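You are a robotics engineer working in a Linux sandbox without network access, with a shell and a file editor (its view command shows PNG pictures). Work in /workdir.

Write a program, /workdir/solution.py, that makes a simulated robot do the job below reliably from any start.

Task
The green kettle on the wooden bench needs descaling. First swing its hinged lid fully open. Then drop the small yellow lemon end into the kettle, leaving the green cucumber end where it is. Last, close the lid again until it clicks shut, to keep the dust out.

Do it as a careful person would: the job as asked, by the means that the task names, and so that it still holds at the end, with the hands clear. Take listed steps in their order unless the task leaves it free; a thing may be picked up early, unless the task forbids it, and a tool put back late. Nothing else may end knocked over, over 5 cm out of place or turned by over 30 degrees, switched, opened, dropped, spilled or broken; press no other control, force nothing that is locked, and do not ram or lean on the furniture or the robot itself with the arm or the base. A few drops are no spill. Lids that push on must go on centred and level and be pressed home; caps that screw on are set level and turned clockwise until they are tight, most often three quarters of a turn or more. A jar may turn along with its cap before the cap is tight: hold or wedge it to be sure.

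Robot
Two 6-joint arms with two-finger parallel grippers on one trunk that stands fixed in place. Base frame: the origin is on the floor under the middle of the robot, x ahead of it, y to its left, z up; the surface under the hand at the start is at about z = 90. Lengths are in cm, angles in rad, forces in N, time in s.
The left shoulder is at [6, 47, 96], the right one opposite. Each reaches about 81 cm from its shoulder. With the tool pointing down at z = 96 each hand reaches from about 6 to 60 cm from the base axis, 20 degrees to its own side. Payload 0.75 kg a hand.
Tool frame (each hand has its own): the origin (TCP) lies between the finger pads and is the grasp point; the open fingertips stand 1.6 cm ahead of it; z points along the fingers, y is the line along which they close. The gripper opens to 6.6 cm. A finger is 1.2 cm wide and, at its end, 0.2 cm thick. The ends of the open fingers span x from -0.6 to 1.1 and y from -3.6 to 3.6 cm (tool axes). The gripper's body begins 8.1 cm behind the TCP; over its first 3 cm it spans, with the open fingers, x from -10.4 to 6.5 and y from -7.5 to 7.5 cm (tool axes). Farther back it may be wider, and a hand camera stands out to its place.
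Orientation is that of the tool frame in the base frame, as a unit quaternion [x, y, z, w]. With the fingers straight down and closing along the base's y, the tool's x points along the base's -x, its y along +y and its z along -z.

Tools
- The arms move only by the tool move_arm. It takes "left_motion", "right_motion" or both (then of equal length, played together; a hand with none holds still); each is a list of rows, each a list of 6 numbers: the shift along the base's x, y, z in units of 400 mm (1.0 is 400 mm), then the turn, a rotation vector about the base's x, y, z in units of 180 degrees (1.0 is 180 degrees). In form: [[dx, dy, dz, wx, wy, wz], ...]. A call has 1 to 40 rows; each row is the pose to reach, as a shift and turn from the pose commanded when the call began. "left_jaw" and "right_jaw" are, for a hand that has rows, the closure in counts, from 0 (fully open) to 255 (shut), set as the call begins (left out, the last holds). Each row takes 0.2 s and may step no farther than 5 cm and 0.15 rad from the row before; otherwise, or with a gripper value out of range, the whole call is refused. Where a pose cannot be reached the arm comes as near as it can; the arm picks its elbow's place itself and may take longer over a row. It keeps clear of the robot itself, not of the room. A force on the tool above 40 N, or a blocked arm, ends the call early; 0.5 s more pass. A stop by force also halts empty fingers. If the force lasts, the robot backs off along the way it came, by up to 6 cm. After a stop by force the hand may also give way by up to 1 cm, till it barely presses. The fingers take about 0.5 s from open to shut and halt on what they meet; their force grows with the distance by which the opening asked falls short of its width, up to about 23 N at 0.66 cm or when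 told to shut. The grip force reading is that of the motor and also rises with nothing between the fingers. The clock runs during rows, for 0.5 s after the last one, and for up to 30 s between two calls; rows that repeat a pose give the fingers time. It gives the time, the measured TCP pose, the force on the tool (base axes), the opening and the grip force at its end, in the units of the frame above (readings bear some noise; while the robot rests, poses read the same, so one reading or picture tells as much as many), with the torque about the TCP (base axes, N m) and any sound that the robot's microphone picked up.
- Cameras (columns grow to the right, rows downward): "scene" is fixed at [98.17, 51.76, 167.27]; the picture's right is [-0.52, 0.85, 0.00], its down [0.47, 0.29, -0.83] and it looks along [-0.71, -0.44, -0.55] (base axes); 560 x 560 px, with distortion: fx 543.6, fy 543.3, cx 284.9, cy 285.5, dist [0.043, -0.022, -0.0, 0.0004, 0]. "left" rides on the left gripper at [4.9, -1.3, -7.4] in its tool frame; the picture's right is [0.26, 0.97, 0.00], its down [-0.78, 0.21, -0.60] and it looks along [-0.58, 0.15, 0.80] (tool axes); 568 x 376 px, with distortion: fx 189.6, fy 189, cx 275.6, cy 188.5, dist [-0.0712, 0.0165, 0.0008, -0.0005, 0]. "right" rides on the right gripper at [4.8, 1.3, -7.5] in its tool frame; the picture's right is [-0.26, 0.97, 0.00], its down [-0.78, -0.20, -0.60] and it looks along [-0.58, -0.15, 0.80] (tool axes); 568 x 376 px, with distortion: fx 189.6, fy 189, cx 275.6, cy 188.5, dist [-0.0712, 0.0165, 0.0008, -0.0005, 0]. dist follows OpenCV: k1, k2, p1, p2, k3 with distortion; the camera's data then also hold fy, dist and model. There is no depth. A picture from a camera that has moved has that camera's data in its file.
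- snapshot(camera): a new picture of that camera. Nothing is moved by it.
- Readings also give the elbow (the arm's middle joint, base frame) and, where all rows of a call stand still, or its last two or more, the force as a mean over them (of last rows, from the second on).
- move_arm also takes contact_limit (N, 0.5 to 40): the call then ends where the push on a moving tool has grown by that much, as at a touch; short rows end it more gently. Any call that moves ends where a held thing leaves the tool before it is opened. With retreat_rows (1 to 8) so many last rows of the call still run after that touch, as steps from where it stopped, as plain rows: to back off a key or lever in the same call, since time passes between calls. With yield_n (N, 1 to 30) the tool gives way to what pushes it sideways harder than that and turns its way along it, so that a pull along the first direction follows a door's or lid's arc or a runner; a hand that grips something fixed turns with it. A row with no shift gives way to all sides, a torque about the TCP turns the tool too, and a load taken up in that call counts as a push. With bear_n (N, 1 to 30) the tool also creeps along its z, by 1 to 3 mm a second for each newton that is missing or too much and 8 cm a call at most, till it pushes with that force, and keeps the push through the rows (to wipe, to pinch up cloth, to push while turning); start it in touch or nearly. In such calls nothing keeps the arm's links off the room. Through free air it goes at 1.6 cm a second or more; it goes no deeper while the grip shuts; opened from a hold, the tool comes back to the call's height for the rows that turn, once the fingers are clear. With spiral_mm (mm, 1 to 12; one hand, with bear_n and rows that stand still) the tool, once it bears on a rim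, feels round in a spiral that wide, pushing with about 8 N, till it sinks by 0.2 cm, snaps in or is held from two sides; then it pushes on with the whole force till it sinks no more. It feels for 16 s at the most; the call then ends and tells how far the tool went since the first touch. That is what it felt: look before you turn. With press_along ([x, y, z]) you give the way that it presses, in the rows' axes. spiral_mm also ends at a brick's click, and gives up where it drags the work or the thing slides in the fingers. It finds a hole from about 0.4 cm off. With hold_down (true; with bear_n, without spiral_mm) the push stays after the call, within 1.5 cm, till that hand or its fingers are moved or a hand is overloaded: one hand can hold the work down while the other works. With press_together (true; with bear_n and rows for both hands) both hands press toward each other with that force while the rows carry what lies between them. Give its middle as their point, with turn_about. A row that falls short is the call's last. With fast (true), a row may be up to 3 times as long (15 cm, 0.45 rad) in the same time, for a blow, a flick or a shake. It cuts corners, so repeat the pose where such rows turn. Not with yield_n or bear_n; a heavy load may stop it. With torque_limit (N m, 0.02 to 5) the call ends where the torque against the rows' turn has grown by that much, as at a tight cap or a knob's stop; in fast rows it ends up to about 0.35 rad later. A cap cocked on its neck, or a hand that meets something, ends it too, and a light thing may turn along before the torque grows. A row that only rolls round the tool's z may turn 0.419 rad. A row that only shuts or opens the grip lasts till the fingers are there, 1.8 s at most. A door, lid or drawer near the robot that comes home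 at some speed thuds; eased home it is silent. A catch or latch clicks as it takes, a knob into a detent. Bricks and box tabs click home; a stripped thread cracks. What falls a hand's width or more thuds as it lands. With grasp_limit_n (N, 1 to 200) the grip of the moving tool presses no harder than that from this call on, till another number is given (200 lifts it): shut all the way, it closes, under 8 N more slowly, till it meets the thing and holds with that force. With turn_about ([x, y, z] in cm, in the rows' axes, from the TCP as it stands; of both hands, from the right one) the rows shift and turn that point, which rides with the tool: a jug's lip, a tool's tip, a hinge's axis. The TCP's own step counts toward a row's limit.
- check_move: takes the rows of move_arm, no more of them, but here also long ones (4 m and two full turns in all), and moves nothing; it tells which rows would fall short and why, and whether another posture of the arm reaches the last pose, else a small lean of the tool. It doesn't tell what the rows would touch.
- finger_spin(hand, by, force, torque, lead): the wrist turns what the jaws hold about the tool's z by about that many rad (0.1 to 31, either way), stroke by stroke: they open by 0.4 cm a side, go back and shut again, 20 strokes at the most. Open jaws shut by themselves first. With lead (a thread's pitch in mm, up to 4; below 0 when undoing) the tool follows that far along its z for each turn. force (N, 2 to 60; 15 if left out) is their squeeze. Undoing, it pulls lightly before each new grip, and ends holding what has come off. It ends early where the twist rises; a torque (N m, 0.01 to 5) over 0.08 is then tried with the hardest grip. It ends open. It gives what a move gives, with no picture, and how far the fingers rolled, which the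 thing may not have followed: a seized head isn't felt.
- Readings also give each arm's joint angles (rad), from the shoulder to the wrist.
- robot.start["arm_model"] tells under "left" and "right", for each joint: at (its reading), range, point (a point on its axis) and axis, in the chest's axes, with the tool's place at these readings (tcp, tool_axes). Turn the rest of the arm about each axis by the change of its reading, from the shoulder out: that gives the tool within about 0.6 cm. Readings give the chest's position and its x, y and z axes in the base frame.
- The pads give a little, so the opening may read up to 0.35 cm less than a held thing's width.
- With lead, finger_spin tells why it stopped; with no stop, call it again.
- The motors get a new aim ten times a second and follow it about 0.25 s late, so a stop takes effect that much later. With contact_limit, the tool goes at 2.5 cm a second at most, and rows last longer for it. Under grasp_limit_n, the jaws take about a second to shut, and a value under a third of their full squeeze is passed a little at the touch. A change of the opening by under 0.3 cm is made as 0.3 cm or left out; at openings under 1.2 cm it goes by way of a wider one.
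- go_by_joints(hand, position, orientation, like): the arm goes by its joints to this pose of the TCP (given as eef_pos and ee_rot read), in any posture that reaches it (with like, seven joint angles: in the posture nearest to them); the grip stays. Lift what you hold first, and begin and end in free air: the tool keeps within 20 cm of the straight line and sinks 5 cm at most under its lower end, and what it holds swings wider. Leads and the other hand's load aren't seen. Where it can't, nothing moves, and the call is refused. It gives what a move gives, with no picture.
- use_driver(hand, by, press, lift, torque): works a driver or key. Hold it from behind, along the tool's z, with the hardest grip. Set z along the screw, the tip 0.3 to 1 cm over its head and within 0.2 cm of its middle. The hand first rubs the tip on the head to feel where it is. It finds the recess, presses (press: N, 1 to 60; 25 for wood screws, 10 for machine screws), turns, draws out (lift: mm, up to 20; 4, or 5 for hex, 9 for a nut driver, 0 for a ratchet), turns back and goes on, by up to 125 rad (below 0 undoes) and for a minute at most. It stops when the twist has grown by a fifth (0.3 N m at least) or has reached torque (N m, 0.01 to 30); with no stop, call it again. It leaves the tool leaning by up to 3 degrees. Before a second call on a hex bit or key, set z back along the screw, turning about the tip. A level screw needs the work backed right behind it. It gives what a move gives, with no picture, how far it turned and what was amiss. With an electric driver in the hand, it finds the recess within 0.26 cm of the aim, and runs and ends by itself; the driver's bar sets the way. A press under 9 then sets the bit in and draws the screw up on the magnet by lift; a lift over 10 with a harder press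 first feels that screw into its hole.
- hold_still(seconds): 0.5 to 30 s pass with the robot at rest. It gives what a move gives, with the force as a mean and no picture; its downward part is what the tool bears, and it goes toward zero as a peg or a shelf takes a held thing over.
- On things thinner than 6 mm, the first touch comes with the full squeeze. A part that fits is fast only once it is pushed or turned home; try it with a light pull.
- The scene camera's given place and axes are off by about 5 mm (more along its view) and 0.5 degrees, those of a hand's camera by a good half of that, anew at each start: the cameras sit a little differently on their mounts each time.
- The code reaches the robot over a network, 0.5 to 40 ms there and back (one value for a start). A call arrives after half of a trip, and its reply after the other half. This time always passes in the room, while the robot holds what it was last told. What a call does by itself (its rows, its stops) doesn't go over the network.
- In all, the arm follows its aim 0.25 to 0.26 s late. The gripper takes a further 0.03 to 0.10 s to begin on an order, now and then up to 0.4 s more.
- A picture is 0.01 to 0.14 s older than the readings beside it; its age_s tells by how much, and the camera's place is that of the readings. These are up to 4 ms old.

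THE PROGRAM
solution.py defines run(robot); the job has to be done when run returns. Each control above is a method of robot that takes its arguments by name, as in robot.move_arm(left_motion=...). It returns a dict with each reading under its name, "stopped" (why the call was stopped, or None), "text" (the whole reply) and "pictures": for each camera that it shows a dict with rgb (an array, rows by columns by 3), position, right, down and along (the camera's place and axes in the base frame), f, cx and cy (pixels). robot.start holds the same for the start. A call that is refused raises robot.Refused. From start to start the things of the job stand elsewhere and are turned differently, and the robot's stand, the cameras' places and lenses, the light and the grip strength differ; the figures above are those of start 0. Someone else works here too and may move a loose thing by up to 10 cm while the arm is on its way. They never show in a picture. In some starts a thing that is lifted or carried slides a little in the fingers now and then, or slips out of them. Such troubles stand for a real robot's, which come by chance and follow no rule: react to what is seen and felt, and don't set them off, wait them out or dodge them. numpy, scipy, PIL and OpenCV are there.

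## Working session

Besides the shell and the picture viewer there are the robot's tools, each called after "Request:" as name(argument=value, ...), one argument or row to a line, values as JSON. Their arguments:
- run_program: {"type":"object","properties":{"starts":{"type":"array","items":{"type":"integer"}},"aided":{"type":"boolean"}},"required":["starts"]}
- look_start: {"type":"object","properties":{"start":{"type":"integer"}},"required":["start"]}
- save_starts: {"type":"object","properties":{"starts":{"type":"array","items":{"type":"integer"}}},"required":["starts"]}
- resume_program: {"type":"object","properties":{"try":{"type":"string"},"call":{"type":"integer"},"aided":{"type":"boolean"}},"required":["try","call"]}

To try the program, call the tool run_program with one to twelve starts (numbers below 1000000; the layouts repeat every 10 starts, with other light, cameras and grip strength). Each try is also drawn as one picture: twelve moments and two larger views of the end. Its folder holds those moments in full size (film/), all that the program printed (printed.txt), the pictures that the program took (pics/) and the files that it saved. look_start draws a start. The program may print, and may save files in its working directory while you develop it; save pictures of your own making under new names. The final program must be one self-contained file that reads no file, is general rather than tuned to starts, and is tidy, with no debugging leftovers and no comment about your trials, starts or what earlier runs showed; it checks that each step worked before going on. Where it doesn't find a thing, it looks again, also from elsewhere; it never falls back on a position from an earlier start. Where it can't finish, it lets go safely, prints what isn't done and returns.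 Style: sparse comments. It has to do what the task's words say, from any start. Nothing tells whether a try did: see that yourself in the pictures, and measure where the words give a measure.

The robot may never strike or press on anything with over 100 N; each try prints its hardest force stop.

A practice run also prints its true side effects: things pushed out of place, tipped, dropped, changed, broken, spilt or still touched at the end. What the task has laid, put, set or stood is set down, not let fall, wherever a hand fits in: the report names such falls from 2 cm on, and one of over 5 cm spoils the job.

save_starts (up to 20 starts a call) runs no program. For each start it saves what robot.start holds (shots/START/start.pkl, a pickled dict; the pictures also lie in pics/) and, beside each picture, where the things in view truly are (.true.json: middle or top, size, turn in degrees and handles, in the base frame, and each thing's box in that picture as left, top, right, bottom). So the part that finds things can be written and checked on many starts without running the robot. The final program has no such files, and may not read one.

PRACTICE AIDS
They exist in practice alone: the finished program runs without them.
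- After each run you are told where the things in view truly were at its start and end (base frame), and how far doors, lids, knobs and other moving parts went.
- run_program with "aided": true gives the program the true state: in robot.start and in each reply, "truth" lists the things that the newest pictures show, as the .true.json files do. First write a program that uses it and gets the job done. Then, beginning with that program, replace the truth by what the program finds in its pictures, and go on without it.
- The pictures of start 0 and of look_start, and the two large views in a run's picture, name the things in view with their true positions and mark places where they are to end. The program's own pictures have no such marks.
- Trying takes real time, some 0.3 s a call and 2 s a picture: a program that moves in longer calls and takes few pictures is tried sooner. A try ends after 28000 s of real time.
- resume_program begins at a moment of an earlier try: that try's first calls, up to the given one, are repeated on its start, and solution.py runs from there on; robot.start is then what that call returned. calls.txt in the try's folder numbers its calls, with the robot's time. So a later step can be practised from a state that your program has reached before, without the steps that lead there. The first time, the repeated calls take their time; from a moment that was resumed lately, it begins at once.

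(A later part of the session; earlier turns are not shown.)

Request:
run_program(
  starts=[1,3,5,6],
  aided=true,
)

```text
start 1: the program ran to its end; ended at 175 s after 115 calls; force stops 0; side effects: none; picture: runs/018_start1/film.png
truly, at the start (base frame, cm): kettle lid middle [46.6, -1.0, 109.9], turned to -0.0 degrees (shut 0.0, open 82.0); lemon end middle [41.4, 31.5, 90.9], turned 61.0 degrees; kettle middle [49.4, -1.0, 99.8], turned 0.0 degrees; coffee bean tin middle [39.0, 61.0, 95.0], turned -90.0 degrees; cucumber end middle [46.5, 32.0, 90.9], turned 90.0 degrees; kitchen scale tare button middle [56.4, 53.5, 91.9], slid to -0.0 (shut 0.0, open 0.2); pasta drying rack middle [37.0, -79.0, 105.0], turned 0.0 degrees; washed lettuce leaf middle [59.0, -44.8, 92.7], turned 1.0 degrees; washed lettuce leaf middle [59.0, -52.6, 92.7], turned 7.0 degrees; beech board middle [59.0, -45.0, 90.7], turned -90.0 degrees; washed lettuce leaf middle [59.0, -37.0, 92.7], turned -5.0 degrees; pasta dough piece middle [54.5, -25.5, 90.8], turned -95.0 degrees; orange half middle [63.0, 38.0, 93.0], turned 90.0 degrees; orange half middle [63.0, 30.0, 93.0], turned 90.0 degrees; kitchen scale middle [65.0, 59.0, 90.9], turned -90.0 degrees
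truly, at the end (base frame, cm): kettle lid middle [46.5, -1.1, 109.9], turned to -0.0 degrees (shut 0.0, open 82.0); kettle middle [49.3, -1.2, 99.8], turned -1.0 degrees; kettle switch middle [51.5, -10.9, 92.2], turned to 0.0 degrees (shut 0.0, open 14.0); juice glass middle [59.0, 19.5, 94.8], turned -90.0 degrees; pasta dough piece middle [54.5, -25.5, 90.8], turned -95.0 degrees; pasta dough piece middle [54.5, -15.0, 90.8], turned -86.0 degrees; lid middle [73.0, 19.5, 110.3], turned -90.0 degrees; cucumber end middle [46.5, 32.0, 90.9], turned 90.0 degrees; washed lettuce leaf middle [59.0, -37.0, 92.7], turned -5.0 degrees; ground beef ball middle [67.2, -17.0, 92.8], turned -97.0 degrees; orange half middle [63.0, 30.0, 93.0], turned 90.0 degrees; soda bottle middle [73.0, 19.5, 100.4], turned -90.0 degrees; ground beef ball middle [69.6, -21.6, 92.9], turned -103.0 degrees; patty press handle middle [76.9, 5.0, 103.7], turned to -0.0 degrees (shut 0.0, open 104.0); washed lettuce leaf middle [59.0, -44.8, 92.7], turned 1.0 degrees; patty press middle [67.0, 5.0, 91.8], turned -90.0 degrees
truly, parts that move: kettle lid turns from 0 (shut) to 82 (open) degrees: -0 at the start, -0 to 82 on the way, -0 at the end; kitchen scale tare button slides from 0 (shut) to 2 (open) mm: -0 at the start, -0 to -0 on the way, -0 at the end; coffee mill wheel turns from 0 (shut) to 360 (open) degrees: -0 at the start, -0 to -0 on the way, -0 at the end; citrus press ram slides from 0 (shut) to 94 (open) mm: 0 at the start, 0 to 0 on the way, 0 at the end; kettle switch turns from 0 (shut) to 14 (open) degrees: -0 at the start, -0 to -0 on the way, 0 at the end; patty press handle turns from 0 (shut) to 104 (open) degrees: -0 at the start, -0 to -0 on the way, -0 at the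 end

start 3: the program ran to its end; ended at 185 s after 131 calls; force stops 1, the hardest at 40 N; side effects: none; picture: runs/018_start3/film.png
truly, at the start (base frame, cm): kettle lid middle [46.6, -1.0, 109.9], turned to -0.0 degrees (shut 0.0, open 82.0); lemon end middle [30.6, 9.9, 90.9], turned 4.0 degrees; kettle middle [49.4, -1.0, 99.8], turned 0.0 degrees; coffee bean tin middle [39.0, 61.0, 95.0], turned -90.0 degrees; cucumber end middle [40.0, 25.5, 90.9], turned 90.0 degrees; kitchen scale tare button middle [56.4, 53.5, 91.9], slid to -0.0 (shut 0.0, open 0.2); pasta drying rack middle [37.0, -79.0, 105.0], turned 0.0 degrees; washed lettuce leaf middle [59.0, -44.8, 92.7], turned 1.0 degrees; washed lettuce leaf middle [59.0, -52.6, 92.7], turned 7.0 degrees; beech board middle [59.0, -45.0, 90.7], turned -90.0 degrees; washed lettuce leaf middle [59.0, -37.0, 92.7], turned -5.0 degrees; pasta dough piece middle [54.5, -25.5, 90.8], turned -95.0 degrees; orange half middle [63.0, 38.0, 93.0], turned 90.0 degrees; orange half middle [63.0, 30.0, 93.0], turned 90.0 degrees; kitchen scale middle [65.0, 59.0, 90.9], turned -90.0 degrees
truly, at the end (base frame, cm): kettle lid middle [46.6, -1.1, 109.9], turned to -0.0 degrees (shut 0.0, open 82.0); kettle middle [49.4, -1.2, 99.8], turned -1.0 degrees; kettle switch middle [51.6, -10.9, 92.2], turned to 0.0 degrees (shut 0.0, open 14.0); cucumber end middle [40.0, 25.5, 90.9], turned 90.0 degrees; pasta dough piece middle [54.5, -15.0, 90.8], turned -86.0 degrees; pasta dough piece middle [54.5, -25.5, 90.8], turned -95.0 degrees; juice glass middle [59.0, 19.5, 94.8], turned -90.0 degrees; lid middle [73.0, 19.5, 110.3], turned -90.0 degrees; washed lettuce leaf middle [59.0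, -37.0, 92.7], turned -5.0 degrees; orange half middle [63.0, 30.0, 93.0], turned 90.0 degrees; soda bottle middle [73.0, 19.5, 100.4], turned -90.0 degrees; ground beef ball middle [69.6, -21.6, 92.9], turned -103.0 degrees; patty press handle middle [76.9, 5.0, 103.7], turned to -0.0 degrees (shut 0.0, open 104.0); washed lettuce leaf middle [59.0, -44.8, 92.7], turned 1.0 degrees; small plate middle [70.0, -18.0, 90.9], turned -90.0 degrees; patty press middle [67.0, 5.0, 91.8], turned -90.0 degrees
truly, parts that move: kettle lid turns from 0 (shut) to 82 (open) degrees: -0 at the start, -0 to 82 on the way, -0 at the end; kitchen scale tare button slides from 0 (shut) to 2 (open) mm: -0 at the start, -0 to -0 on the way, -0 at the end; kettle switch turns from 0 (shut) to 14 (open) degrees: -0 at the start, -0 to -0 on the way, 0 at the end; patty press handle turns from 0 (shut) to 104 (open) degrees: -0 at the start, -0 to -0 on the way, -0 at the end; soda maker head turns from 0 (shut) to 100 (open) degrees: 99.9 at the start, 99.9 to 99.9 on the way, 99.9 at the end

start 5: the program ran to its end; ended at 166 s after 111 calls; force stops 2, the hardest at 40 N; side effects: none; picture: runs/018_start5/film.png
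truly, at the start (base frame, cm): kettle lid middle [46.6, 4.0, 109.9], turned to -0.0 degrees (shut 0.0, open 82.0); lemon end middle [35.9, 28.2, 90.9], turned 5.0 degrees; kettle middle [49.4, 4.0, 99.8], turned 0.0 degrees; cucumber end middle [40.0, 50.8, 90.9], turned 90.0 degrees; coffee bean tin middle [39.0, 66.0, 95.0], turned -90.0 degrees; pasta drying rack middle [37.0, -74.0, 105.0], turned 0.0 degrees; washed lettuce leaf middle [59.0, -47.6, 92.7], turned 7.0 degrees; kitchen scale tare button middle [56.4, 58.5, 91.9], slid to -0.0 (shut 0.0, open 0.2); washed lettuce leaf middle [59.0, -39.8, 92.7], turned 1.0 degrees; beech board middle [59.0, -40.0, 90.7], turned -90.0 degrees; washed lettuce leaf middle [59.0, -32.0, 92.7], turned -5.0 degrees; orange half middle [63.0, 43.0, 93.0], turned 90.0 degrees; orange half middle [63.0, 35.0, 93.0], turned 90.0 degrees; juice glass middle [59.0, 24.5, 94.8], turned -90.0 degrees; pasta dough piece middle [54.5, -20.5, 90.8], turned -95.0 degrees
truly, at the end (base frame, cm): kettle lid middle [46.7, 3.9, 109.9], turned to -0.0 degrees (shut 0.0, open 82.0); kettle middle [49.5, 3.8, 99.8], turned -1.0 degrees; juice glass middle [59.0, 24.5, 94.8], turned -90.0 degrees; kettle switch middle [51.8, -5.8, 92.2], turned to 0.0 degrees (shut 0.0, open 14.0); lid middle [73.0, 24.5, 110.3], turned -90.0 degrees; pasta dough piece middle [54.5, -10.0, 90.8], turned -86.0 degrees; pasta dough piece middle [54.5, -20.5, 90.8], turned -95.0 degrees; orange half middle [63.0, 35.0, 93.0], turned 90.0 degrees; soda bottle middle [73.0, 24.5, 100.4], turned -90.0 degrees; ground beef ball middle [67.2, -12.0, 92.8], turned -97.0 degrees; washed lettuce leaf middle [59.0, -32.0, 92.7], turned -5.0 degrees; patty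 press handle middle [76.9, 10.0, 103.7], turned to -0.0 degrees (shut 0.0, open 104.0); ground beef ball middle [69.6, -16.6, 92.9], turned -103.0 degrees; orange half middle [63.0, 43.0, 93.0], turned 90.0 degrees; patty press middle [67.0, 10.0, 91.8], turned -90.0 degrees; cucumber end middle [40.0, 50.8, 90.9], turned 90.0 degrees
truly, parts that move: kettle lid turns from 0 (shut) to 82 (open) degrees: -0 at the start, -0 to 82 on the way, -0 at the end; kitchen scale tare button slides from 0 (shut) to 2 (open) mm: -0 at the start, -0 to -0 on the way, -0 at the end; coffee mill wheel turns from 0 (shut) to 360 (open) degrees: -0 at the start, -0 to -0 on the way, -0 at the end; patty press handle turns from 0 (shut) to 104 (open) degrees: -0 at the start, -0 to -0 on the way, -0 at the end; kettle switch turns from 0 (shut) to 14 (open) degrees: -0 at the start, -0 to -0 on the way, 0 at the end

start 6: the program ran to its end; ended at 161 s after 112 calls; force stops 1, the hardest at 40 N; side effects: none; picture: runs/018_start6/film.png
truly, at the start (base frame, cm): kettle lid middle [46.6, -1.0, 109.9], turned to -0.0 degrees (shut 0.0, open 82.0); lemon end middle [29.3, 16.5, 90.9], turned 112.0 degrees; kettle middle [49.4, -1.0, 99.8], turned 0.0 degrees; coffee bean tin middle [39.0, 61.0, 95.0], turned -90.0 degrees; cucumber end middle [34.3, 32.0, 90.9], turned 90.0 degrees; kitchen scale tare button middle [56.4, 53.5, 91.9], slid to -0.0 (shut 0.0, open 0.2); pasta drying rack middle [37.0, -79.0, 105.0], turned 0.0 degrees; washed lettuce leaf middle [59.0, -44.8, 92.7], turned 1.0 degrees; washed lettuce leaf middle [59.0, -52.6, 92.7], turned 7.0 degrees; beech board middle [59.0, -45.0, 90.7], turned -90.0 degrees; washed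 lettuce leaf middle [59.0, -37.0, 92.7], turned -5.0 degrees; pasta dough piece middle [54.5, -25.5, 90.8], turned -95.0 degrees; orange half middle [63.0, 38.0, 93.0], turned 90.0 degrees; orange half middle [63.0, 30.0, 93.0], turned 90.0 degrees; kitchen scale middle [65.0, 59.0, 90.9], turned -90.0 degrees
truly, at the end (base frame, cm): kettle lid middle [46.6, -1.0, 109.9], turned to -0.0 degrees (shut 0.0, open 82.0); kettle middle [49.4, -1.1, 99.8], turned -1.0 degrees; kettle switch middle [51.7, -10.8, 92.2], turned to 0.0 degrees (shut 0.0, open 14.0); juice glass middle [59.0, 19.5, 94.8], turned -90.0 degrees; pasta dough piece middle [54.5, -15.0, 90.8], turned -86.0 degrees; pasta dough piece middle [54.5, -25.5, 90.8], turned -95.0 degrees; lid middle [73.0, 19.5, 110.3], turned -90.0 degrees; cucumber end middle [34.3, 32.0, 90.9], turned 90.0 degrees; washed lettuce leaf middle [59.0, -37.0, 92.7], turned -5.0 degrees; ground beef ball middle [67.2, -17.0, 92.8], turned -97.0 degrees; orange half middle [63.0, 30.0, 93.0], turned 90.0 degrees; soda bottle middle [73.0, 19.5, 100.4], turned -90.0 degrees; patty press handle middle [76.9, 5.0, 103.7], turned to -0.0 degrees (shut 0.0, open 104.0); ground beef ball middle [69.6, -21.6, 92.9], turned -103.0 degrees; patty press middle [67.0, 5.0, 91.8], turned -90.0 degrees; washed lettuce leaf middle [59.0, -44.8, 92.7], turned 1.0 degrees
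truly, parts that move: kettle lid turns from 0 (shut) to 82 (open) degrees: -0 at the start, -0 to 82 on the way, -0 at the end; kitchen scale tare button slides from 0 (shut) to 2 (open) mm: -0 at the start, -0 to -0 on the way, -0 at the end; pasta roller crank turns from 0 (shut) to 360 (open) degrees: -0 at the start, -0 to -0 on the way, -0 at the end; kettle switch turns from 0 (shut) to 14 (open) degrees: -0 at the start, -0 to -0 on the way, 0 at the end; patty press handle turns from 0 (shut) to 104 (open) degrees: -0 at the start, -0 to -0 on the way, -0 at the end; soda maker head turns from 0 (shut) to 100 (open) degrees: 99.9 at the start, 99.9 to 99.9 on the way, 99.9 at the end
```

```bash
cd /workdir; ls runs | tail -8; wc -l src/*.py; cat src/f_job.py
```

```text
016_start4
017_start1
017_start3
017_start4
018_start1
018_start3
018_start5
018_start6
   60 src/a_geo.py
   67 src/b_cam.py
  213 src/c_kettle.py
   88 src/d_lemon.py
  197 src/e_arm.py
   35 src/f_head.py
  468 src/f_job.py
   43 src/f_test.py
   47 src/z_debug.py
 1218 total
# ---------------------------------------------------------------- where the hands go

# Points on the gripper (fingers, rail, camera, and the housing opposite the camera), in the tool's frame.
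GRIPPER = np.array([(x, side * y, z) for side in (-1, 1) for x, y, z in
                    [(0, 2.9, 1.6), (1.4, 4.2, -1.5), (-1.4, 4.2, -1.5), (2.7, 5.8, -5.5), (-2.7, 5.8, -5.5)]
                    + [(x, y, z) for z in (-8.1, -11) for x, y in
                       [(2.5, 7.5), (-2.5, 7.5), (2.5, 4), (-2.5, 4), (6.5, 3), (-6.5, 2.2), (-10.4, 2.2)]]])
# Balls (x, y, z, radius) that cover the kettle with its open lid, spout, switch and handle.
KETTLE_BALLS = np.array([(0, 0, z, wall(z)) for z in range(1, 16, 2)]
                        + [(*p, 1.2) for p in ring(4.9, 18.3, np.arange(0, 6.28, 0.4))]
                        + [(-6.3, 0, 18, 1.8), (5.5, -9.5, 2, 3)]
                        + [(5.3, y, z, 1.8) for y in (-4, -2, 0, 2, 4) for z in (21.5, 24, 26.5, 29)]
                        + [(x, 0, z, 1.2) for x, z in HANDLE])
EASY_STRETCH = 58.2
FIRM_PITCH = 9
HOLDING_FORCE = 25
LEMON_GRIP, SLIDING_GRIP, FULL_GRIP = 6, 10, 200


def gap(T, balls):
    return (np.linalg.norm(apply(T, GRIPPER)[:, None] - balls[:, :3], axis=2) - balls[:, 3]).min()


def beside(arm, position, pitch, heading=76):
    """A camera-up pose in the kettle's frame, pointing in from the arm's own side."""
    return tool(position, -heading * arm.side, pitch, camera_up=True)


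def lookout(arm, away=18):
    return back(beside(arm, [-1.5, 0, 25], 18), away)


def knob_grip(arm, pitch):
    """The knob lies 1 cm into the jaws, and the wedge-shaped fingers just touch the lid's edge."""
    return back(beside(arm, KNOB + UP * (0.55 - 0.1 * pitch), pitch, 101), -1)


def lid_fork(arm, angle, out=0.0):
    """The jaws lie either side of the lid's edge; the hand rolls less than the lid, to spare the wrist."""
    position = apply(lid_pose(angle), [-2.3, arm.side * (4 + out), 19.5])
    roll = np.interp(angle, [26, FULLY_OPEN], [-57, -8])
    return pose(position, turn([0, np.radians(roll), 0])) @ beside(arm, [0, 0, 0], 0, 90)


def fingertips_at(point, heading, pitch):
    return back(tool(point, heading, pitch), 1.6)


def lemon_grasp(arm, lemon, K, cucumbers):
    """The way to take the lemon end that keeps the gripper clear of the kettle and the cucumber end."""
    def grasp(swing, pitch):
        return fingertips_at(lemon + 0.45 * UP, arm.bearing(lemon) + swing, pitch)

    def merit(choice):
        T = grasp(*choice)
        way = [back(T, away) for away in (0, 3, 7, 14)] + [shifted(T, 4 * UP)]
        room = 2 * min(3, *(gap(np.linalg.inv(K) @ P, KETTLE_BALLS) for P in way))
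        room += sum(min(2, *(gap(P, np.array([[*(c + 0.6 * UP), 1.5]])) for P in way)) for c in cucumbers)
        return room - 0.02 * abs(choice[0]) - 0.02 * abs(choice[1] - 65) - max(0, arm.stretch(T) - 57)

    return grasp(*max(itertools.product(range(-60, 61, 10), (50, 55, 60, 65, 72)), key=merit))


def drop_pose(arm, K):
    point = apply(K, [-1, 0, RIM_HEIGHT + 2])
    poses = [fingertips_at(point, arm.bearing(point), pitch) for pitch in (45, 40, 35, 30, 25, 20)]
    return next((T for T in poses if arm.stretch(T) < 56), poses[-1])


def short_of(T, away, rise):
    return shifted(T, rise * UP - away * unit(T[:3, 2] * [1, 1, 0]))


def holds_knob(arm):
    return 1.2 < arm.opening < 2.5


def holds_lemon(arm):
    return 1.2 < arm.opening < 3.5


# ---------------------------------------------------------------- the job

class Job:
    def __init__(self, robot):
        self.rig = Rig(robot)
        self.arms = self.rig.arms
        self.kettle = {}  # its pose as each camera has it
        self.lid = SHUT
        self.view = None
        self.lemon, self.cucumbers = None, []
        self.carried = None  # the arm that holds the lemon end, and where it took it

    def other(self, arm):
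        return self.arms[arm is self.arms[0]]

    def lid_hand(self):
        """The arm that reaches the open lid best; one whose wrist is set for it already is preferred."""
        return min(self.arms, key=lambda arm: arm.stretch(
            self.kettle[arm.name] @ lid_pose(FULLY_OPEN) @ knob_grip(arm, 5)) - 0.3 * (arm.posture == FLIPPED))

    def withdraw(self, arm):
        """Back the hand off if it is near the kettle or the bench."""
        if arm.pose[2, 3] < BENCH + 15:
            arm.travel(shifted(back(arm.pose, 6), 10 * UP), within=2)
        away = np.linalg.norm((arm.pose - self.kettle[arm.name])[:2, 3]) if self.kettle else np.inf
        if away < 15:
            arm.travel(short_of(arm.pose, 20 - away, 3), within=2)

    def let_go(self):
        with contextlib.suppress(Failed, self.rig.robot.Refused):
            self.put_lemon_back()
        for arm in self.arms:
            with contextlib.suppress(Failed, self.rig.robot.Refused):
                if arm.opening < 0.5:
                    arm.move(shifted(arm.pose, 3 * UP), step=1.5)
                else:
                    arm.jaws(WIDE)
                self.withdraw(arm)

    # ---- looking

    def survey(self):
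        """Pictures of the bench from more and more places."""
        for camera in ("scene", "left", "right"):
            yield self.rig.look(camera)
        for heading in (40, 15, 60):
            for arm in self.arms:
                self.withdraw(arm)
                reach = 32 * turn(-arm.side * np.radians(heading) * UP)[:, 0]
                arm.change_posture(tool([*(arm.shoulder + reach)[:2], BENCH + 32], -arm.side * heading, 70), PLAIN)
                yield arm.look()
            yield self.rig.look("scene")

    def views_round_kettle(self):
        yield self.rig.look("scene")
        for arm in self.arms:
            self.approach(arm, lookout(arm))
            yield self.view

    def lid_states(self):
        return self.lid, AJAR if self.lid == FULLY_OPEN else FULLY_OPEN

    def find_kettle(self, views):
        for view in views:
            (K, match), lid = max(((search_kettle(view, lid), lid) for lid in self.lid_states()),
                                  key=lambda fit: fit[0][1])
            dbg('search', view.name, lid, match)
            if match > 0.5:
                self.kettle, self.lid = dict.fromkeys(("scene", "left", "right"), standing(K, view.eye)), lid
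                return
        raise Failed("the kettle was not found")

    def sight_kettle(self, arm, near):
        """Measure the kettle with this hand's camera; returns how far its top is from where it was expected."""
        view, expected = arm.look(), self.kettle[arm.name]
        fits = [(*fit_kettle(view, expected, lid, view.doubt(expected), 16 if near else 36), lid)
                for lid in self.lid_states()]
        K, match, lid = max(fits, key=lambda fit: fit[1])
        shift = np.linalg.norm(apply(K - expected, RIM_HEIGHT * UP))
        dbg('see', arm.name, lid, apply(K, 19 * UP), np.degrees(Rotation.from_matrix(K[:3, :3]).as_rotvec()), 'off', apply(K - expected, 19 * UP), f'{match:.2f}/{min(f[1] for f in fits):.2f}')
        keep(view, K, lid)
        if match < (0.4 if near else 0.5) or shift > (3 if near else 6):
            self.find_kettle(itertools.chain([view], self.survey()))
            return np.inf
        self.kettle[arm.name], self.lid, self.view = K, lid, view
        return shift

    def approach(self, arm, *stations, posture=None, near=False):
        """Step through poses in the kettle's frame, measuring the kettle anew at each; start over if it moved."""
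        posture = posture or (FLIPPED if arm.posture == FLIPPED else SIDEWAYS)
        for _ in range(4):
            for i, station in enumerate(stations):
                goal = self.kettle[arm.name] @ station
                if arm.posture != posture:
                    self.withdraw(arm)
                    arm.change_posture(goal, posture)
                if arm.opening < WIDE - 0.3 or not arm.is_at(goal, 2):
                    arm.travel(goal, opening=WIDE, within=1.5)
                if self.sight_kettle(arm, near or i > 0) == np.inf:
                    break
            else:
                return self.kettle[arm.name]
        raise Failed("the kettle could not be measured")

    def lid_is_open(self, arm):
        self.approach(arm, lookout(arm))
        return self.lid == FULLY_OPEN

    def find_lemon(self, views):
        for view in views:
            lemons = find_ends(view, self.kettle[view.name], yellow=True)
            if lemons:
                self.lemon = lemons[0]
                self.cucumbers = find_ends(view, self.kettle[view.name], yellow=False) or self.cucumbers
                return True
        return False

    # ---- opening the lid

    def hold_kettle(self, arm):
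        """Bear down on the spout, for the catch is stronger than the kettle is heavy; returns the hand's pose."""
        rest = self.approach(arm, lookout(arm), lookout(arm, 5)) @ beside(arm, [-6.5, 0, 20], 20)
        arm.travel(shifted(rest, 3.5 * UP), opening=0, grasp_limit_n=FULL_GRIP, within=0.6)
        arm.move(rest, step=1.5, free=False)
        arm.push(rest, -HOLDING_FORCE * UP)
        dbg('holder', apply(np.linalg.inv(self.kettle[arm.name]), arm.pose[:3, 3]))
        return rest

    def take_knob(self, arm):
        before, aim = self.kettle[arm.name], knob_grip(arm, 5)
        K = self.approach(arm, shifted(back(aim, 12), 6 * UP), shifted(back(aim, 3.5), 3.5 * UP),
                          posture=FLIPPED, near=True)
        if np.linalg.norm(apply(K - before, KNOB)) > 2.5:
            return False
        grip = K @ knob_grip(arm, FIRM_PITCH)
        arm.travel(shifted(grip, 2.2 * UP), opening=3.8, within=0.4, step=2)
        arm.move(shifted(grip, -0.6 * UP), step=1, free=False)
        arm.jaws(0, grasp_limit_n=FULL_GRIP)
        dbg('knob', apply(np.linalg.inv(grip), arm.pose[:3, 3]), arm.opening)
        return holds_knob(arm)

    def swing_open(self, hand, holder, rest):
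        K, held = self.kettle[hand.name], hand.pose
        grip = np.linalg.inv(K) @ held

        def angle():
            now, shut = apply(np.linalg.inv(K), hand.pose[:3, 3]) - HINGE, grip[:3, 3] - HINGE
            return np.degrees(np.arctan2(now[2], -now[0]) - np.arctan2(shut[2], -shut[0]))

        def bear_down():
            if holder.adrift:  # a stop of either arm also ends the other's push
                holder.push(rest, -HOLDING_FORCE * UP)
                holder.adrift = False

        def swing(end, step=1.2, **options):
            bear_down()
            way = [K @ lid_pose(a) @ grip for a in np.linspace(angle(), end, int(abs(end - angle()) / 6) + 2)[1:]]
            return hand.move(*way, step=step, free=False, **options)

        for force in range(10, 38, 2):
            bear_down()
            hand.push(held, force * K[:3, 2])
            dbg('pull', force, round(angle(), 1), hand.opening)
            if angle() > 2.5 and holds_knob(hand):
                swing(14)
            if angle() > 9 or not holds_knob(hand):
                break
        else:
            hand.move(held, step=1, free=False)
            return

        # With the catch open, a lighter grip lets the hand tilt flatter, which shortens its reach to the open lid.
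        grips = [grip @ np.linalg.inv(knob_grip(hand, FIRM_PITCH)) @ knob_grip(hand, pitch)
                 for pitch in range(FIRM_PITCH, 1, -1)]
        grip = next((G for G in grips if hand.stretch(K @ lid_pose(FULLY_OPEN) @ G) < EASY_STRETCH), grips[-1])
        dbg('ease to', FIRM_PITCH - [G is grip for G in grips].index(True))
        if grip is not grips[0] and holds_knob(hand):
            swing(19, step=0.5, opening=0, grasp_limit_n=SLIDING_GRIP)
        for end in (40, 65, FULLY_OPEN - 3, FULLY_OPEN, FULLY_OPEN + 3, FULLY_OPEN + 6, FULLY_OPEN + 9):
            before, opening = angle(), hand.opening
            if not holds_knob(hand):
                break
            stopped = swing(end, step=1.2 if end < 70 else 0.7, opening=0, grasp_limit_n=FULL_GRIP)
            dbg('swing', end, round(angle(), 1), hand.stretch(hand.pose), hand.opening)
            truth()
            stalled = stopped or angle() - before < 1.6 or hand.opening < opening - 0.04
            if end > FULLY_OPEN and angle() > FULLY_OPEN - 4 and stalled:
                break

    def release_knob(self, arm):
        arm.jaws(WIDE)
        clear = arm.pose @ pose([0.6, 0, -2.5])
        arm.travel(clear, back(clear, 9), step=1, within=2)

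    def open_lid(self):
        for _ in range(4):
            hand = self.lid_hand()
            self.approach(hand, lookout(hand), posture=FLIPPED)
            if self.lid_is_open(self.other(hand)):
                return
            if self.lid_hand() is not hand:
                hand = self.lid_hand()
                self.approach(hand, lookout(hand), posture=FLIPPED)
            holder = self.other(hand)
            rest = self.hold_kettle(holder)
            if holder.is_at(rest, 1.5):
                if self.take_knob(hand) and holder.is_at(rest, 1.5):
                    self.swing_open(hand, holder, rest)
                self.release_knob(hand)
            holder.move(shifted(holder.pose, 3.5 * UP), step=1.5, free=False)
            self.withdraw(holder)
            if self.lid_is_open(hand):
                return
        raise Failed("the lid would not stay open")

    # ---- the lemon end

    def round_kettle(self, arm, goal):
        K = np.linalg.inv(self.kettle[arm.name])
        if min(gap(K @ T, KETTLE_BALLS) for T in between(arm.pose, goal, 2, 0.1)) > 1.5:
            return [goal]
        return [shifted(T, 10 * unit((arm.shoulder - T[:3, 3]) * [1, 1, 0])) for T in (arm.pose, goal)] + [goal]

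    def line_up(self, arm):
        """Close in on the lemon end, looking anew at each step; returns the grasp, or None if the end has gone."""
        grasp = lemon_grasp(arm, self.lemon, self.kettle[arm.name], self.cucumbers)
        for away in (15, 8, 3.5):
            arm.travel(*self.round_kettle(arm, back(grasp, away)), opening=WIDE)
            before = self.lemon
            seen = self.find_lemon([arm.look()])
            dbg('lemon', away, seen, self.lemon, self.cucumbers)
            if not seen or np.linalg.norm(self.lemon - before) > (5 if away == 15 else 2):
                return None
            if away == 15:
                grasp = lemon_grasp(arm, self.lemon, self.kettle[arm.name], self.cucumbers)
            else:
                grasp = shifted(grasp, self.lemon - before)
        return grasp

    def take_lemon(self, arm):
        grasp = self.line_up(arm)
        if grasp is None:
            return False
        arm.travel(back(grasp, 2.2), opening=5.4, within=0.4, step=1.5)
        arm.move(grasp, step=1, free=False)
        arm.jaws(0, grasp_limit_n=LEMON_GRIP)
        dbg('grasp', apply(np.linalg.inv(grasp), arm.pose[:3, 3]), arm.opening)
        if holds_lemon(arm):
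            self.carried = arm, grasp
            arm.move(shifted(grasp, 4 * UP), step=1.5, free=False)
            view = arm.look()
            dbg('in hand', yellow_at(view, apply(arm.pose, [0, 0, 1])))
            if holds_lemon(arm) and yellow_at(view, apply(arm.pose, [0, 0, 1])) > 0.15:
                return True
            self.put_lemon_back()
        arm.jaws(5.4)
        return False

    def put_lemon_back(self):
        if self.carried and holds_lemon(self.carried[0]):
            arm, grasp = self.carried
            arm.travel(*self.round_kettle(arm, shifted(grasp, 4 * UP)), shifted(grasp, 0.2 * UP), step=2)
            arm.jaws(5.4)
        self.carried = None

    def drop_lemon(self, arm, watcher):
        """Carry the lemon end to the kettle and let go; True if it left the hand over the opening."""
        K = self.kettle[arm.name]
        drop = drop_pose(arm, K)

        def carry(*way):
            for _ in range(4):
                if holds_lemon(arm) and not arm.is_at(way[-1], 1) and not arm.move(*way, step=2):
                    way = way[-1:]

        carry(*self.round_kettle(arm, short_of(drop, 9, 1.5)))
        if holds_lemon(arm) and (self.sight_kettle(watcher, near=False) > 1.5 or self.lid != FULLY_OPEN):
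            self.put_lemon_back()
            return False
        carry(shifted(drop, 1.5 * UP))
        carry(drop)
        truth()
        over_opening = np.linalg.norm(apply(np.linalg.inv(K) @ arm.pose, [0, 0, 1])[:2]) < 3.5
        if not over_opening:
            self.put_lemon_back()
        arm.jaws(4.4)
        self.carried = None
        if arm.pose[2, 3] > BENCH + RIM_HEIGHT:
            arm.move(shifted(arm.pose, 2.5 * UP), step=2)
        return over_opening

    def lemon_inside(self, arm):
        K = self.approach(arm, lookout(arm))
        if self.lid != FULLY_OPEN:
            return False
        over = K @ beside(arm, [-1.8, -4 * arm.side, 29.5], 25)
        arm.travel(back(over, 10), over, within=1.5)
        view = arm.look()
        dbg('inside', yellow_on_floor(view, K))
        keep(view, K, FULLY_OPEN)
        arm.travel(back(over, 10), K @ lookout(arm), within=2)
        return yellow_on_floor(view, K) > 0.035

    def put_lemon_in(self):
        for _ in range(10):
            if not self.find_lemon(self.survey()):
                raise Failed("the lemon end was not found")
            arm = min(self.arms, key=lambda a: np.linalg.norm(a.shoulder - self.lemon))
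            watcher = self.other(arm)
            if not self.lid_is_open(watcher):
                self.open_lid()
                continue
            K = self.kettle[arm.name]
            self.approach(arm, np.linalg.inv(K) @ short_of(drop_pose(arm, K), 14, 3), posture=PLAIN)
            over_opening = self.take_lemon(arm) and self.drop_lemon(arm, watcher)
            self.withdraw(arm)
            if not over_opening and self.find_lemon([self.rig.look("scene"), arm.look()]):
                continue
            # Part of the kettle's floor lies in shadow, so what left the hand over it may be there unseen.
            if self.lemon_inside(self.lid_hand()) or over_opening and not self.find_lemon(self.views_round_kettle()):
                return
        raise Failed("the lemon end did not get into the kettle")

    # ---- closing the lid

    def lower_lid(self, arm):
        K = self.approach(arm, lookout(arm), lid_fork(arm, FULLY_OPEN, out=8))
        arm.travel(K @ lid_fork(arm, FULLY_OPEN - 2), step=1.5, within=0.6)
        arm.jaws(3.2)
        truth()
        arm.move(*[K @ lid_fork(arm, angle) for angle in np.linspace(74, 26, 9)], step=1.2, free=False)
        truth()
        arm.move(K @ lid_fork(arm, 23, out=2), step=0.5, free=False)
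        truth()
        arm.move(K @ lid_fork(arm, 22, out=4), step=0.5, free=False)
        truth()
        arm.travel(K @ lid_fork(arm, 30, out=10), within=2)
        self.lid = AJAR

    def press_lid(self, arm):
        rest = self.approach(arm, lookout(arm), lookout(arm, 5)) @ beside(arm, KNOB + 1.1 * UP, 20)
        dbg('ajar angle', lid_angle(self.view, self.kettle[arm.name]))
        arm.jaws(0, grasp_limit_n=FULL_GRIP)
        arm.travel(shifted(rest, 2.5 * UP), within=0.5)
        arm.move(rest, step=1, free=False)
        for force in range(4, 37, 4):
            clicked = self.clicked()
            if arm.push(rest, -force * UP) or clicked:
                break
        dbg('press', force)
        truth()
        arm.move(shifted(rest, 3 * UP), step=1.5, free=False)
        self.lid = SHUT

    def clicked(self):
        return any("click" in line for line in self.rig.heard)

    def close_lid(self):
        self.rig.heard.clear()
        arm = self.lid_hand()
        for _ in range(4):
            if self.lid_is_open(arm):
                self.lower_lid(arm)
            if self.lid_is_open(arm):
                continue
            self.press_lid(arm)
            K = self.approach(arm, lookout(arm, 6), near=True)
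            angle = lid_angle(self.view, K)
            dbg('final angle', angle)
            self.withdraw(arm)
            if self.clicked() and angle < AJAR - 0.5:
                return
        raise Failed("the lid did not click shut")


def run(robot):
    job = Job(robot)
    steps = [("open the lid", job.open_lid), ("put the lemon end in", job.put_lemon_in),
             ("close the lid", job.close_lid)]
    try:
        job.find_kettle(job.survey())
        while steps:
            steps[0][1]()
            steps.pop(0)
    except (Failed, robot.Refused) as problem:
        job.let_go()
        print(f"Not done: {', '.join(name for name, _ in steps)} ({problem})")
```

```bash
cd /workdir; cat src/e_arm.py src/z_debug.py; cat dev/tr.py
```

```text
# ---------------------------------------------------------------- the arms

# Joint angles near each posture. FLIPPED has the camera on top and leaves room to roll with the lid.
PLAIN = (0.5, 0, 0, 1.5, 0, 1.2, 0)
SIDEWAYS = (0.5, 0.3, 0, 1.3, 1.5, 1.0, 1.55)
FLIPPED = (0.5, 0.3, 0, 1.3, -1.5, -1.0, -1.7)
JOINT_STIFFNESS = 100.0 * np.array([165, 235, np.inf, 350, 55, 75, 50])
# How far each joint's aim has to lead it while it turns backwards and forwards.
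JOINT_LEAD = 0.001 * np.array([[-2, -32, 0, -15, -5, -8, -6], [3, -3, 0, 3, 5, 6, 6]])
JOINT_LIMIT = 2.99
STRAIGHT_ELBOW = 0.3
WRIST = np.array([0, 0, -20.0])
WIDE = 6.6


def between(A, B, step, turn_step):
    shift, w = B[:3, 3] - A[:3, 3], turn_between(A, B)
    count = int(max(np.linalg.norm(shift) / step, np.linalg.norm(w) / turn_step)) + 1
    return [pose(A[:3, 3] + shift * i / count, turn(w * i / count) @ A[:3, :3]) for i in range(1, count + 1)]


def back(T, by):
    return T @ pose([0, 0, -by])


def distance(A, B):
    return np.linalg.norm(A[:3, 3] - B[:3, 3])


class Rig:
    """The robot, its latest readings and what it has heard."""

    def __init__(self, robot):
        self.robot, self.readings, self.heard = robot, dict(robot.start), []
        self.arms = [Arm(self, name) for name in ("left", "right")]

    def call(self, control, **arguments):
        reply = getattr(self.robot, control)(**arguments)
        self.readings.update(reply)
        self.heard += [line for line in reply["text"].splitlines() if line.startswith("heard")]
        if reply.get("stopped"):
            for arm in self.arms:
                arm.aim, arm.adrift = arm.pose, True
        return reply

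    def look(self, camera):
        return View(camera, self.call("snapshot", camera=camera)["pictures"][camera])


class Arm:
    def __init__(self, rig, name):
        self.rig, self.name, self.side = rig, name, 1 if name == "left" else -1
        model = rig.readings["arm_model"][name]
        self.links = list(zip(*(np.array(model[key], float) for key in ("at", "axis", "point"))))
        self.tip = pose(model["tcp"], Rotation.from_matrix(np.array(model["tool_axes"]).T).as_matrix())
        self.chest = pose(rig.readings["chest position"], np.array(rig.readings["chest axes"]).T)
        self.shoulder = apply(self.chest, model["point"][1])
        self.aim, self.adrift, self.posture, self.lead = self.pose, False, PLAIN, JOINT_LEAD.copy()

    def reading(self, key):
        return np.array(self.rig.readings[f"{self.name}_{key}"], float)

    @property
    def pose(self):
        return pose(self.reading("eef_pos"), Rotation.from_quat(self.reading("ee_rot")).as_matrix())

    @property
    def opening(self):
        return float(self.reading("opening"))

    def look(self):
        return self.rig.look(self.name)

    def is_at(self, T, within):
        return distance(self.pose, T) < within and np.linalg.norm(turn_between(self.pose, T)) < 0.25

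    def stretch(self, T):
        return np.linalg.norm(apply(T, WRIST) - self.shoulder)

    def bearing(self, point):
        return np.degrees(np.arctan2(point[1] - self.shoulder[1], point[0] - self.shoulder[0]))

    def forward(self, joints):
        """Tool pose and Jacobian (shift rows, then turn rows) at these joint angles."""
        T, axes, points = self.chest, [], []
        for angle, (at, axis, point) in zip(joints, self.links):
            axes.append(T[:3, :3] @ axis)
            points.append(apply(T, point))
            T = T @ pose(point, turn(axis * (angle - at))) @ pose(-point)
        T = T @ self.tip
        return T, np.vstack([np.cross(axes, T[:3, 3] - np.array(points)).T, np.array(axes).T])

    def inverse(self, goal, near=None):
        joints = self.reading("joint angles") if near is None else np.array(near, float)
        weight = np.array([1, 1, 1, 20, 20, 20])
        for _ in range(40):
            T, J = self.forward(joints)
            J = J * weight[:, None]
            miss = weight * np.r_[goal[:3, 3] - T[:3, 3], turn_between(T, goal)]
            step = J.T @ np.linalg.solve(J @ J.T + np.eye(6), miss)
            joints = joints + step * min(1, 0.3 / (np.abs(step).max() + 1e-9))
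            joints[3] = max(joints[3], STRAIGHT_ELBOW)
            if np.abs(step).max() < 1e-4:
                break
        return joints

    def send(self, aims, pause=2, opening=None, **options):
        """Play these aims; returns why the robot stopped early, or None."""
        rows = [self.aim]
        for aim in aims:
            rows += between(rows[-1], aim, 4.5, 0.14)
        rows = rows[1:] + rows[-1:] * pause
        if opening is not None:
            options[f"{self.name}_jaw"] = int(np.clip(255 * (1 - opening / WIDE), 0, 255))
        for first in range(0, len(rows), 40):
            part = rows[first:first + 40]
            motion = [np.r_[(T[:3, 3] - self.aim[:3, 3]) / 40, turn_between(self.aim, T) / np.pi].tolist()
                      for T in part]
            self.aim = part[-1]
            stopped = self.rig.call("move_arm", **{f"{self.name}_motion": motion}, **options)["stopped"]
            if stopped:
                return stopped
        return None

    def move(self, *goals, step=3.0, free=True, **options):
        """Go through the goals on straight lines, leading each joint by its friction lag."""
        joints = self.inverse(self.pose)
        lead = np.clip(self.inverse(self.aim) - joints, *self.lead)
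        path, aims, run = [self.pose], [], np.zeros(7)
        for goal in goals:
            path += between(path[-1], goal, step, 0.04 * step)
        for T in path[1:]:
            change = self.inverse(T, joints) - joints
            joints = joints + change
            run = np.where(run * change > 0, run + change, change)
            lead = np.where(run > 0.002, self.lead[1], np.where(run < -0.002, self.lead[0], lead))
            aims.append(self.forward(np.clip(joints + lead, -JOINT_LIMIT, JOINT_LIMIT))[0])
        stopped = self.send(aims, **options)
        if free and not stopped:
            self.learn(run)
        return stopped

    def learn(self, run):
        """Update the leads from a move through free air; after a stop, the robot's own aim is unknown and set anew."""
        lag = self.inverse(self.aim) - self.inverse(self.pose)
        if self.adrift or np.abs(lag - np.clip(lag, *JOINT_LEAD)).max() > 0.035:
            dbg('resync', self.adrift, 1000 * lag)
            with contextlib.suppress(self.rig.robot.Refused):
                self.go_by_joints(self.inverse(self.pose))
            return
        for lead, usual, turned in zip(self.lead, JOINT_LEAD, (run < -0.03, run > 0.03)):
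            lead[turned] += 0.5 * (np.clip(lag, usual - 0.015, usual + 0.015) - lead)[turned]
        self.lead.sort(axis=0)

    def travel(self, *goals, within=1.0, **options):
        """Move through free air, going on after a stop and correcting what is left over."""
        corrections = 0
        for _ in range(8):
            if self.move(*goals, **options):
                options["step"] = 0.8
                while len(goals) > 1 and distance(self.pose, goals[1]) < distance(*goals[:2]) + 0.5:
                    goals = goals[1:]
                continue
            goals, corrections = goals[-1:], corrections + 1
            if self.is_at(goals[0], within) or corrections == 3:
                break
        if not self.is_at(goals[-1], within + 2):
            raise Failed(f"the {self.name} hand did not get to its place")

    def push(self, T, force):
        """Aim so that the soft joints push with this force while the tool is held at T."""
        joints = self.inverse(T)
        strain = self.forward(joints)[1][:3].T @ force / JOINT_STIFFNESS
        aim = self.forward(joints + strain)[0]
        return self.send(between(self.aim, aim, 1.5, 0.05), pause=1)

    def jaws(self, opening, **options):
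        return self.send([], pause=5, opening=opening, **options)

    def go_by_joints(self, joints):
        T = self.forward(joints)[0]
        if not self.rig.call("go_by_joints", hand=self.name, position=T[:3, 3].tolist(), like=joints.tolist(),
                             orientation=Rotation.from_matrix(T[:3, :3]).as_quat().tolist())["stopped"]:
            self.aim, self.adrift = T, False

    def change_posture(self, goal, posture):
        """Go to goal in joint space; the wrist is flipped with the arm turned away from the middle."""
        start, end = self.reading("joint angles"), self.inverse(goal, posture)
        way = [start, end]
        if start[5] * end[5] < 0:
            way[1:1] = [np.r_[min(joints[0], 0.1), joints[1:]] for joints in way]
        for a, b in zip(way, way[1:]):
            for joints in np.linspace(a, b, int(np.ceil(np.abs(b - a).max() / 1.1)) + 1)[1:]:
                self.go_by_joints(joints)
        self.posture = posture




# ======== debug layer ========
import pickle as _pk, re as _re
np.set_printoptions(precision=2, suppress=True, linewidth=200)
_run = run
_kept = []
_R = None
VERBOSE = True
_out = []
def say(*a): _out.append(' '.join(str(x) for x in a))
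def dbg(*a): say('  *', *a)
def keep(v, K, angle): _kept.append((_R.n, v.name, K, angle))
def _show(T):
    out = []
    for t in T or []:
        if t['name'] == 'kettle lid': out.append(f"lid {t.get('now')}")
        if t['name'] in ('kettle', 'lemon end'): out.append(f"{t['name'][:3]} {t['centre']} {t.get('yaw')}")
    return '; '.join(out)
def truth():
    if _R.aided: _R.snapshot(camera='scene')
class _Spy:
    def __init__(s, r): s.r = r; s.start = r.start; s.n = 0; s.aided = 'truth' in r.start; s.log = []
    def __getattr__(s, k):
        f = getattr(s.r, k)
        if k == 'Refused': return f
        def g(**a):
            s.n += 1
            r = f(**a)
            s.log.append((s.n, k, a, {x: y for x, y in r.items() if x != 'pictures'}))
            extra = [l for l in r['text'].split('\n') if l and not l.startswith(('left', 'right', 'chest', 't:', 'taken', 'stopped', 'truth', 'stops so'))]
            if k == 'snapshot':
                say(f"#{s.n} snap {a['camera']}", _show(r.get('truth')), *[l for l in extra if 'heard' in l])
            elif k != 'check_move':
                h = a.get('hand') or ('left' if 'left_motion' in a else 'right')
                if VERBOSE or r['stopped'] or extra:
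                    say(f"#{s.n} {k[:4]} {h[0]}", np.array(r[h + '_eef_pos']), 'F', np.array(r[h + '_force']).round(0), 'op', r[h + '_opening'], r['stopped'] or '', extra or '')
            return r
        return g
def run(robot):
    global _R
    _R = _Spy(robot)
    try:
        _run(_R)
    finally:
        _pk.dump((_kept, _R.log), open('kept.pkl', 'wb'))
        open('trace.txt', 'w').write('\n'.join(_out) + '\n')
import sys,re
# compact trace: python3 dev/tr.py run [from [to]]
run=sys.argv[1]; a=int(sys.argv[2]) if len(sys.argv)>2 else 0; b=int(sys.argv[3]) if len(sys.argv)>3 else 9999
n=0; last=''
for l in open(run+'/trace.txt'):
    l=l.rstrip(); m=re.match(r'#(\d+)',l)
    if m: n=int(m[1])
    if not a<=n<=b: continue
    if ' snap ' in l:
        t=l.split(' ',3)[3] if l.count(' ')>2 else ''
        parts=[p for p in t.split('; ') if p not in last]
        last+=t if False else ''; last=t
        l=' '.join(l.split(' ')[:3])+' '+'; '.join(parts)
    l=re.sub(r'(\d\.\d\d)\d+',r'\1',l); l=re.sub(r' +',' ',l).replace('[ ','[').replace(' ]',']')
    if l.startswith(' * see'):
        m=re.match(r' \* see (\w+) (\S+) (\[.*?\]) (\[.*?\]) off (\[.*?\]) (\S+)',l); l=f' * see {m[2]} off {m[5]} {m[6]}'
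    print(l,end='' if ' snap ' in l else '\n')
```

```bash
cd /workdir; for s in 1 3 5 6; do echo "=== $s"; grep -E "force|heard|in hand|angle|inside|search|press|resync|ease|knob|grasp" runs/018_start$s/trace.txt | cut -c1-170; done
```

```text
=== 1
  * search scene 0.0 0.6574282882147231
  * knob [ 0.26  0.04 -0.17] 1.91
  * ease to 2
  * grasp [-0.19  0.24 -0.06] 2.67
  * in hand 0.73013306
#74 move l [ 45.29  -1.06 111.07] F [ 10. -13.   7.] op 4.44  ['heard: thud']
  * inside 0.030764408078743557
  * ajar angle 3.0
#109 move r [ 43.55  -0.63 112.67] F [ 3.  5. 11.] op 0.0  ['heard: click']
  * press 8
  * final angle 0.0
=== 3
  * search scene 0.0 0.6847932558154142
  * knob [ 0.06  0.29 -0.24] 1.84
  * ease to 2
#37 move r [ 54.27  -1.09 118.38] F [22. 11.  8.] op 1.86 stopped in row 4 (right hand): the force on the tool passed its limit at 40 N (the readings are from after the s
  * resync True [  0.19 -28.99   0.     9.94  -2.79  -4.33  -6.49]
  * resync True [  2.31 -23.72   0.    16.47   2.1    0.65  -4.64]
  * grasp [-0.16 -0.11  0.01] 2.53
  * in hand 0.0
  * resync True [  0.4  -29.39   0.     7.6    0.5   -5.61   2.13]
  * grasp [-0.31  0.08 -0.12] 2.42
  * in hand 0.723643
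#89 move l [ 45.5   -0.57 111.62] F [ 13. -15.   8.] op 4.44  ['heard: thud']
  * resync True [ -3.71  21.52   0.   -40.1    2.89 -11.69  13.82]
  * inside 0.027905273437500003
  * ajar angle 3.0
#125 move r [ 44.53  -1.28 113.9 ] F [-12.  -6.   4.] op 0.0  ['heard: click']
  * press 8
  * final angle 0.0
=== 5
  * search scene 0.0 0.6630587822641406
  * knob [0.28 0.5  0.03] 1.72
  * ease to 2
#35 move l [ 54.14   3.39 118.81] F [16. -7.  5.] op 1.72 stopped in row 5 (left hand): the force on the tool passed its limit at 40 N (the readings are from after the st
#38 move l [ 54.15   3.35 118.82] F [ 9. -5.  3.] op 1.72 stopped in row 3 (left hand): the force on the tool passed its limit at 40 N (the readings are from after the st
  * resync True [ -0.32 -25.76   0.     0.37  -3.2    1.52  -2.01]
  * resync True [  0.63 -28.2    0.    31.92   6.29  -4.51 -19.63]
  * grasp [-0.16  0.09 -0.09] 2.7
  * in hand 0.72960407
#72 move l [ 44.1    2.93 111.78] F [ 10. -11.   2.] op 4.39  ['heard: thud']
  * inside 0.16545034762479788
  * ajar angle 2.5
#105 move l [ 45.88   4.02 114.06] F [-6.  2. 11.] op 0.0  ['heard: click']
  * press 12
  * final angle 0.0
=== 6
  * search scene 0.0 0.6983502599989281
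  * knob [ 0.13  0.11 -0.02] 1.76
  * ease to 2
#38 move r [ 54.54  -0.57 118.33] F [18.  8.  6.] op 1.79 stopped in row 5 (right hand): the force on the tool passed its limit at 40 N (the readings are from after the s
  * resync True [ -0.59 -17.58   0.    -1.6    0.39  -3.5   -6.17]
  * resync True [  2.35 -28.36   0.    23.55   3.83  -5.56  -5.74]
  * grasp [-0.18 -0.28 -0.02] 2.8
  * in hand 0.74368286
#69 move l [ 45.58  -1.33 113.77] F [ 3. -3.  8.] op 4.48  ['heard: thud']
  * inside 0.006652801961617582
  * ajar angle 2.5
#106 move r [ 44.99  -1.28 113.69] F [ 6.  4. 20.] op 0.0  ['heard: click']
  * press 16
  * final angle -0.5
```

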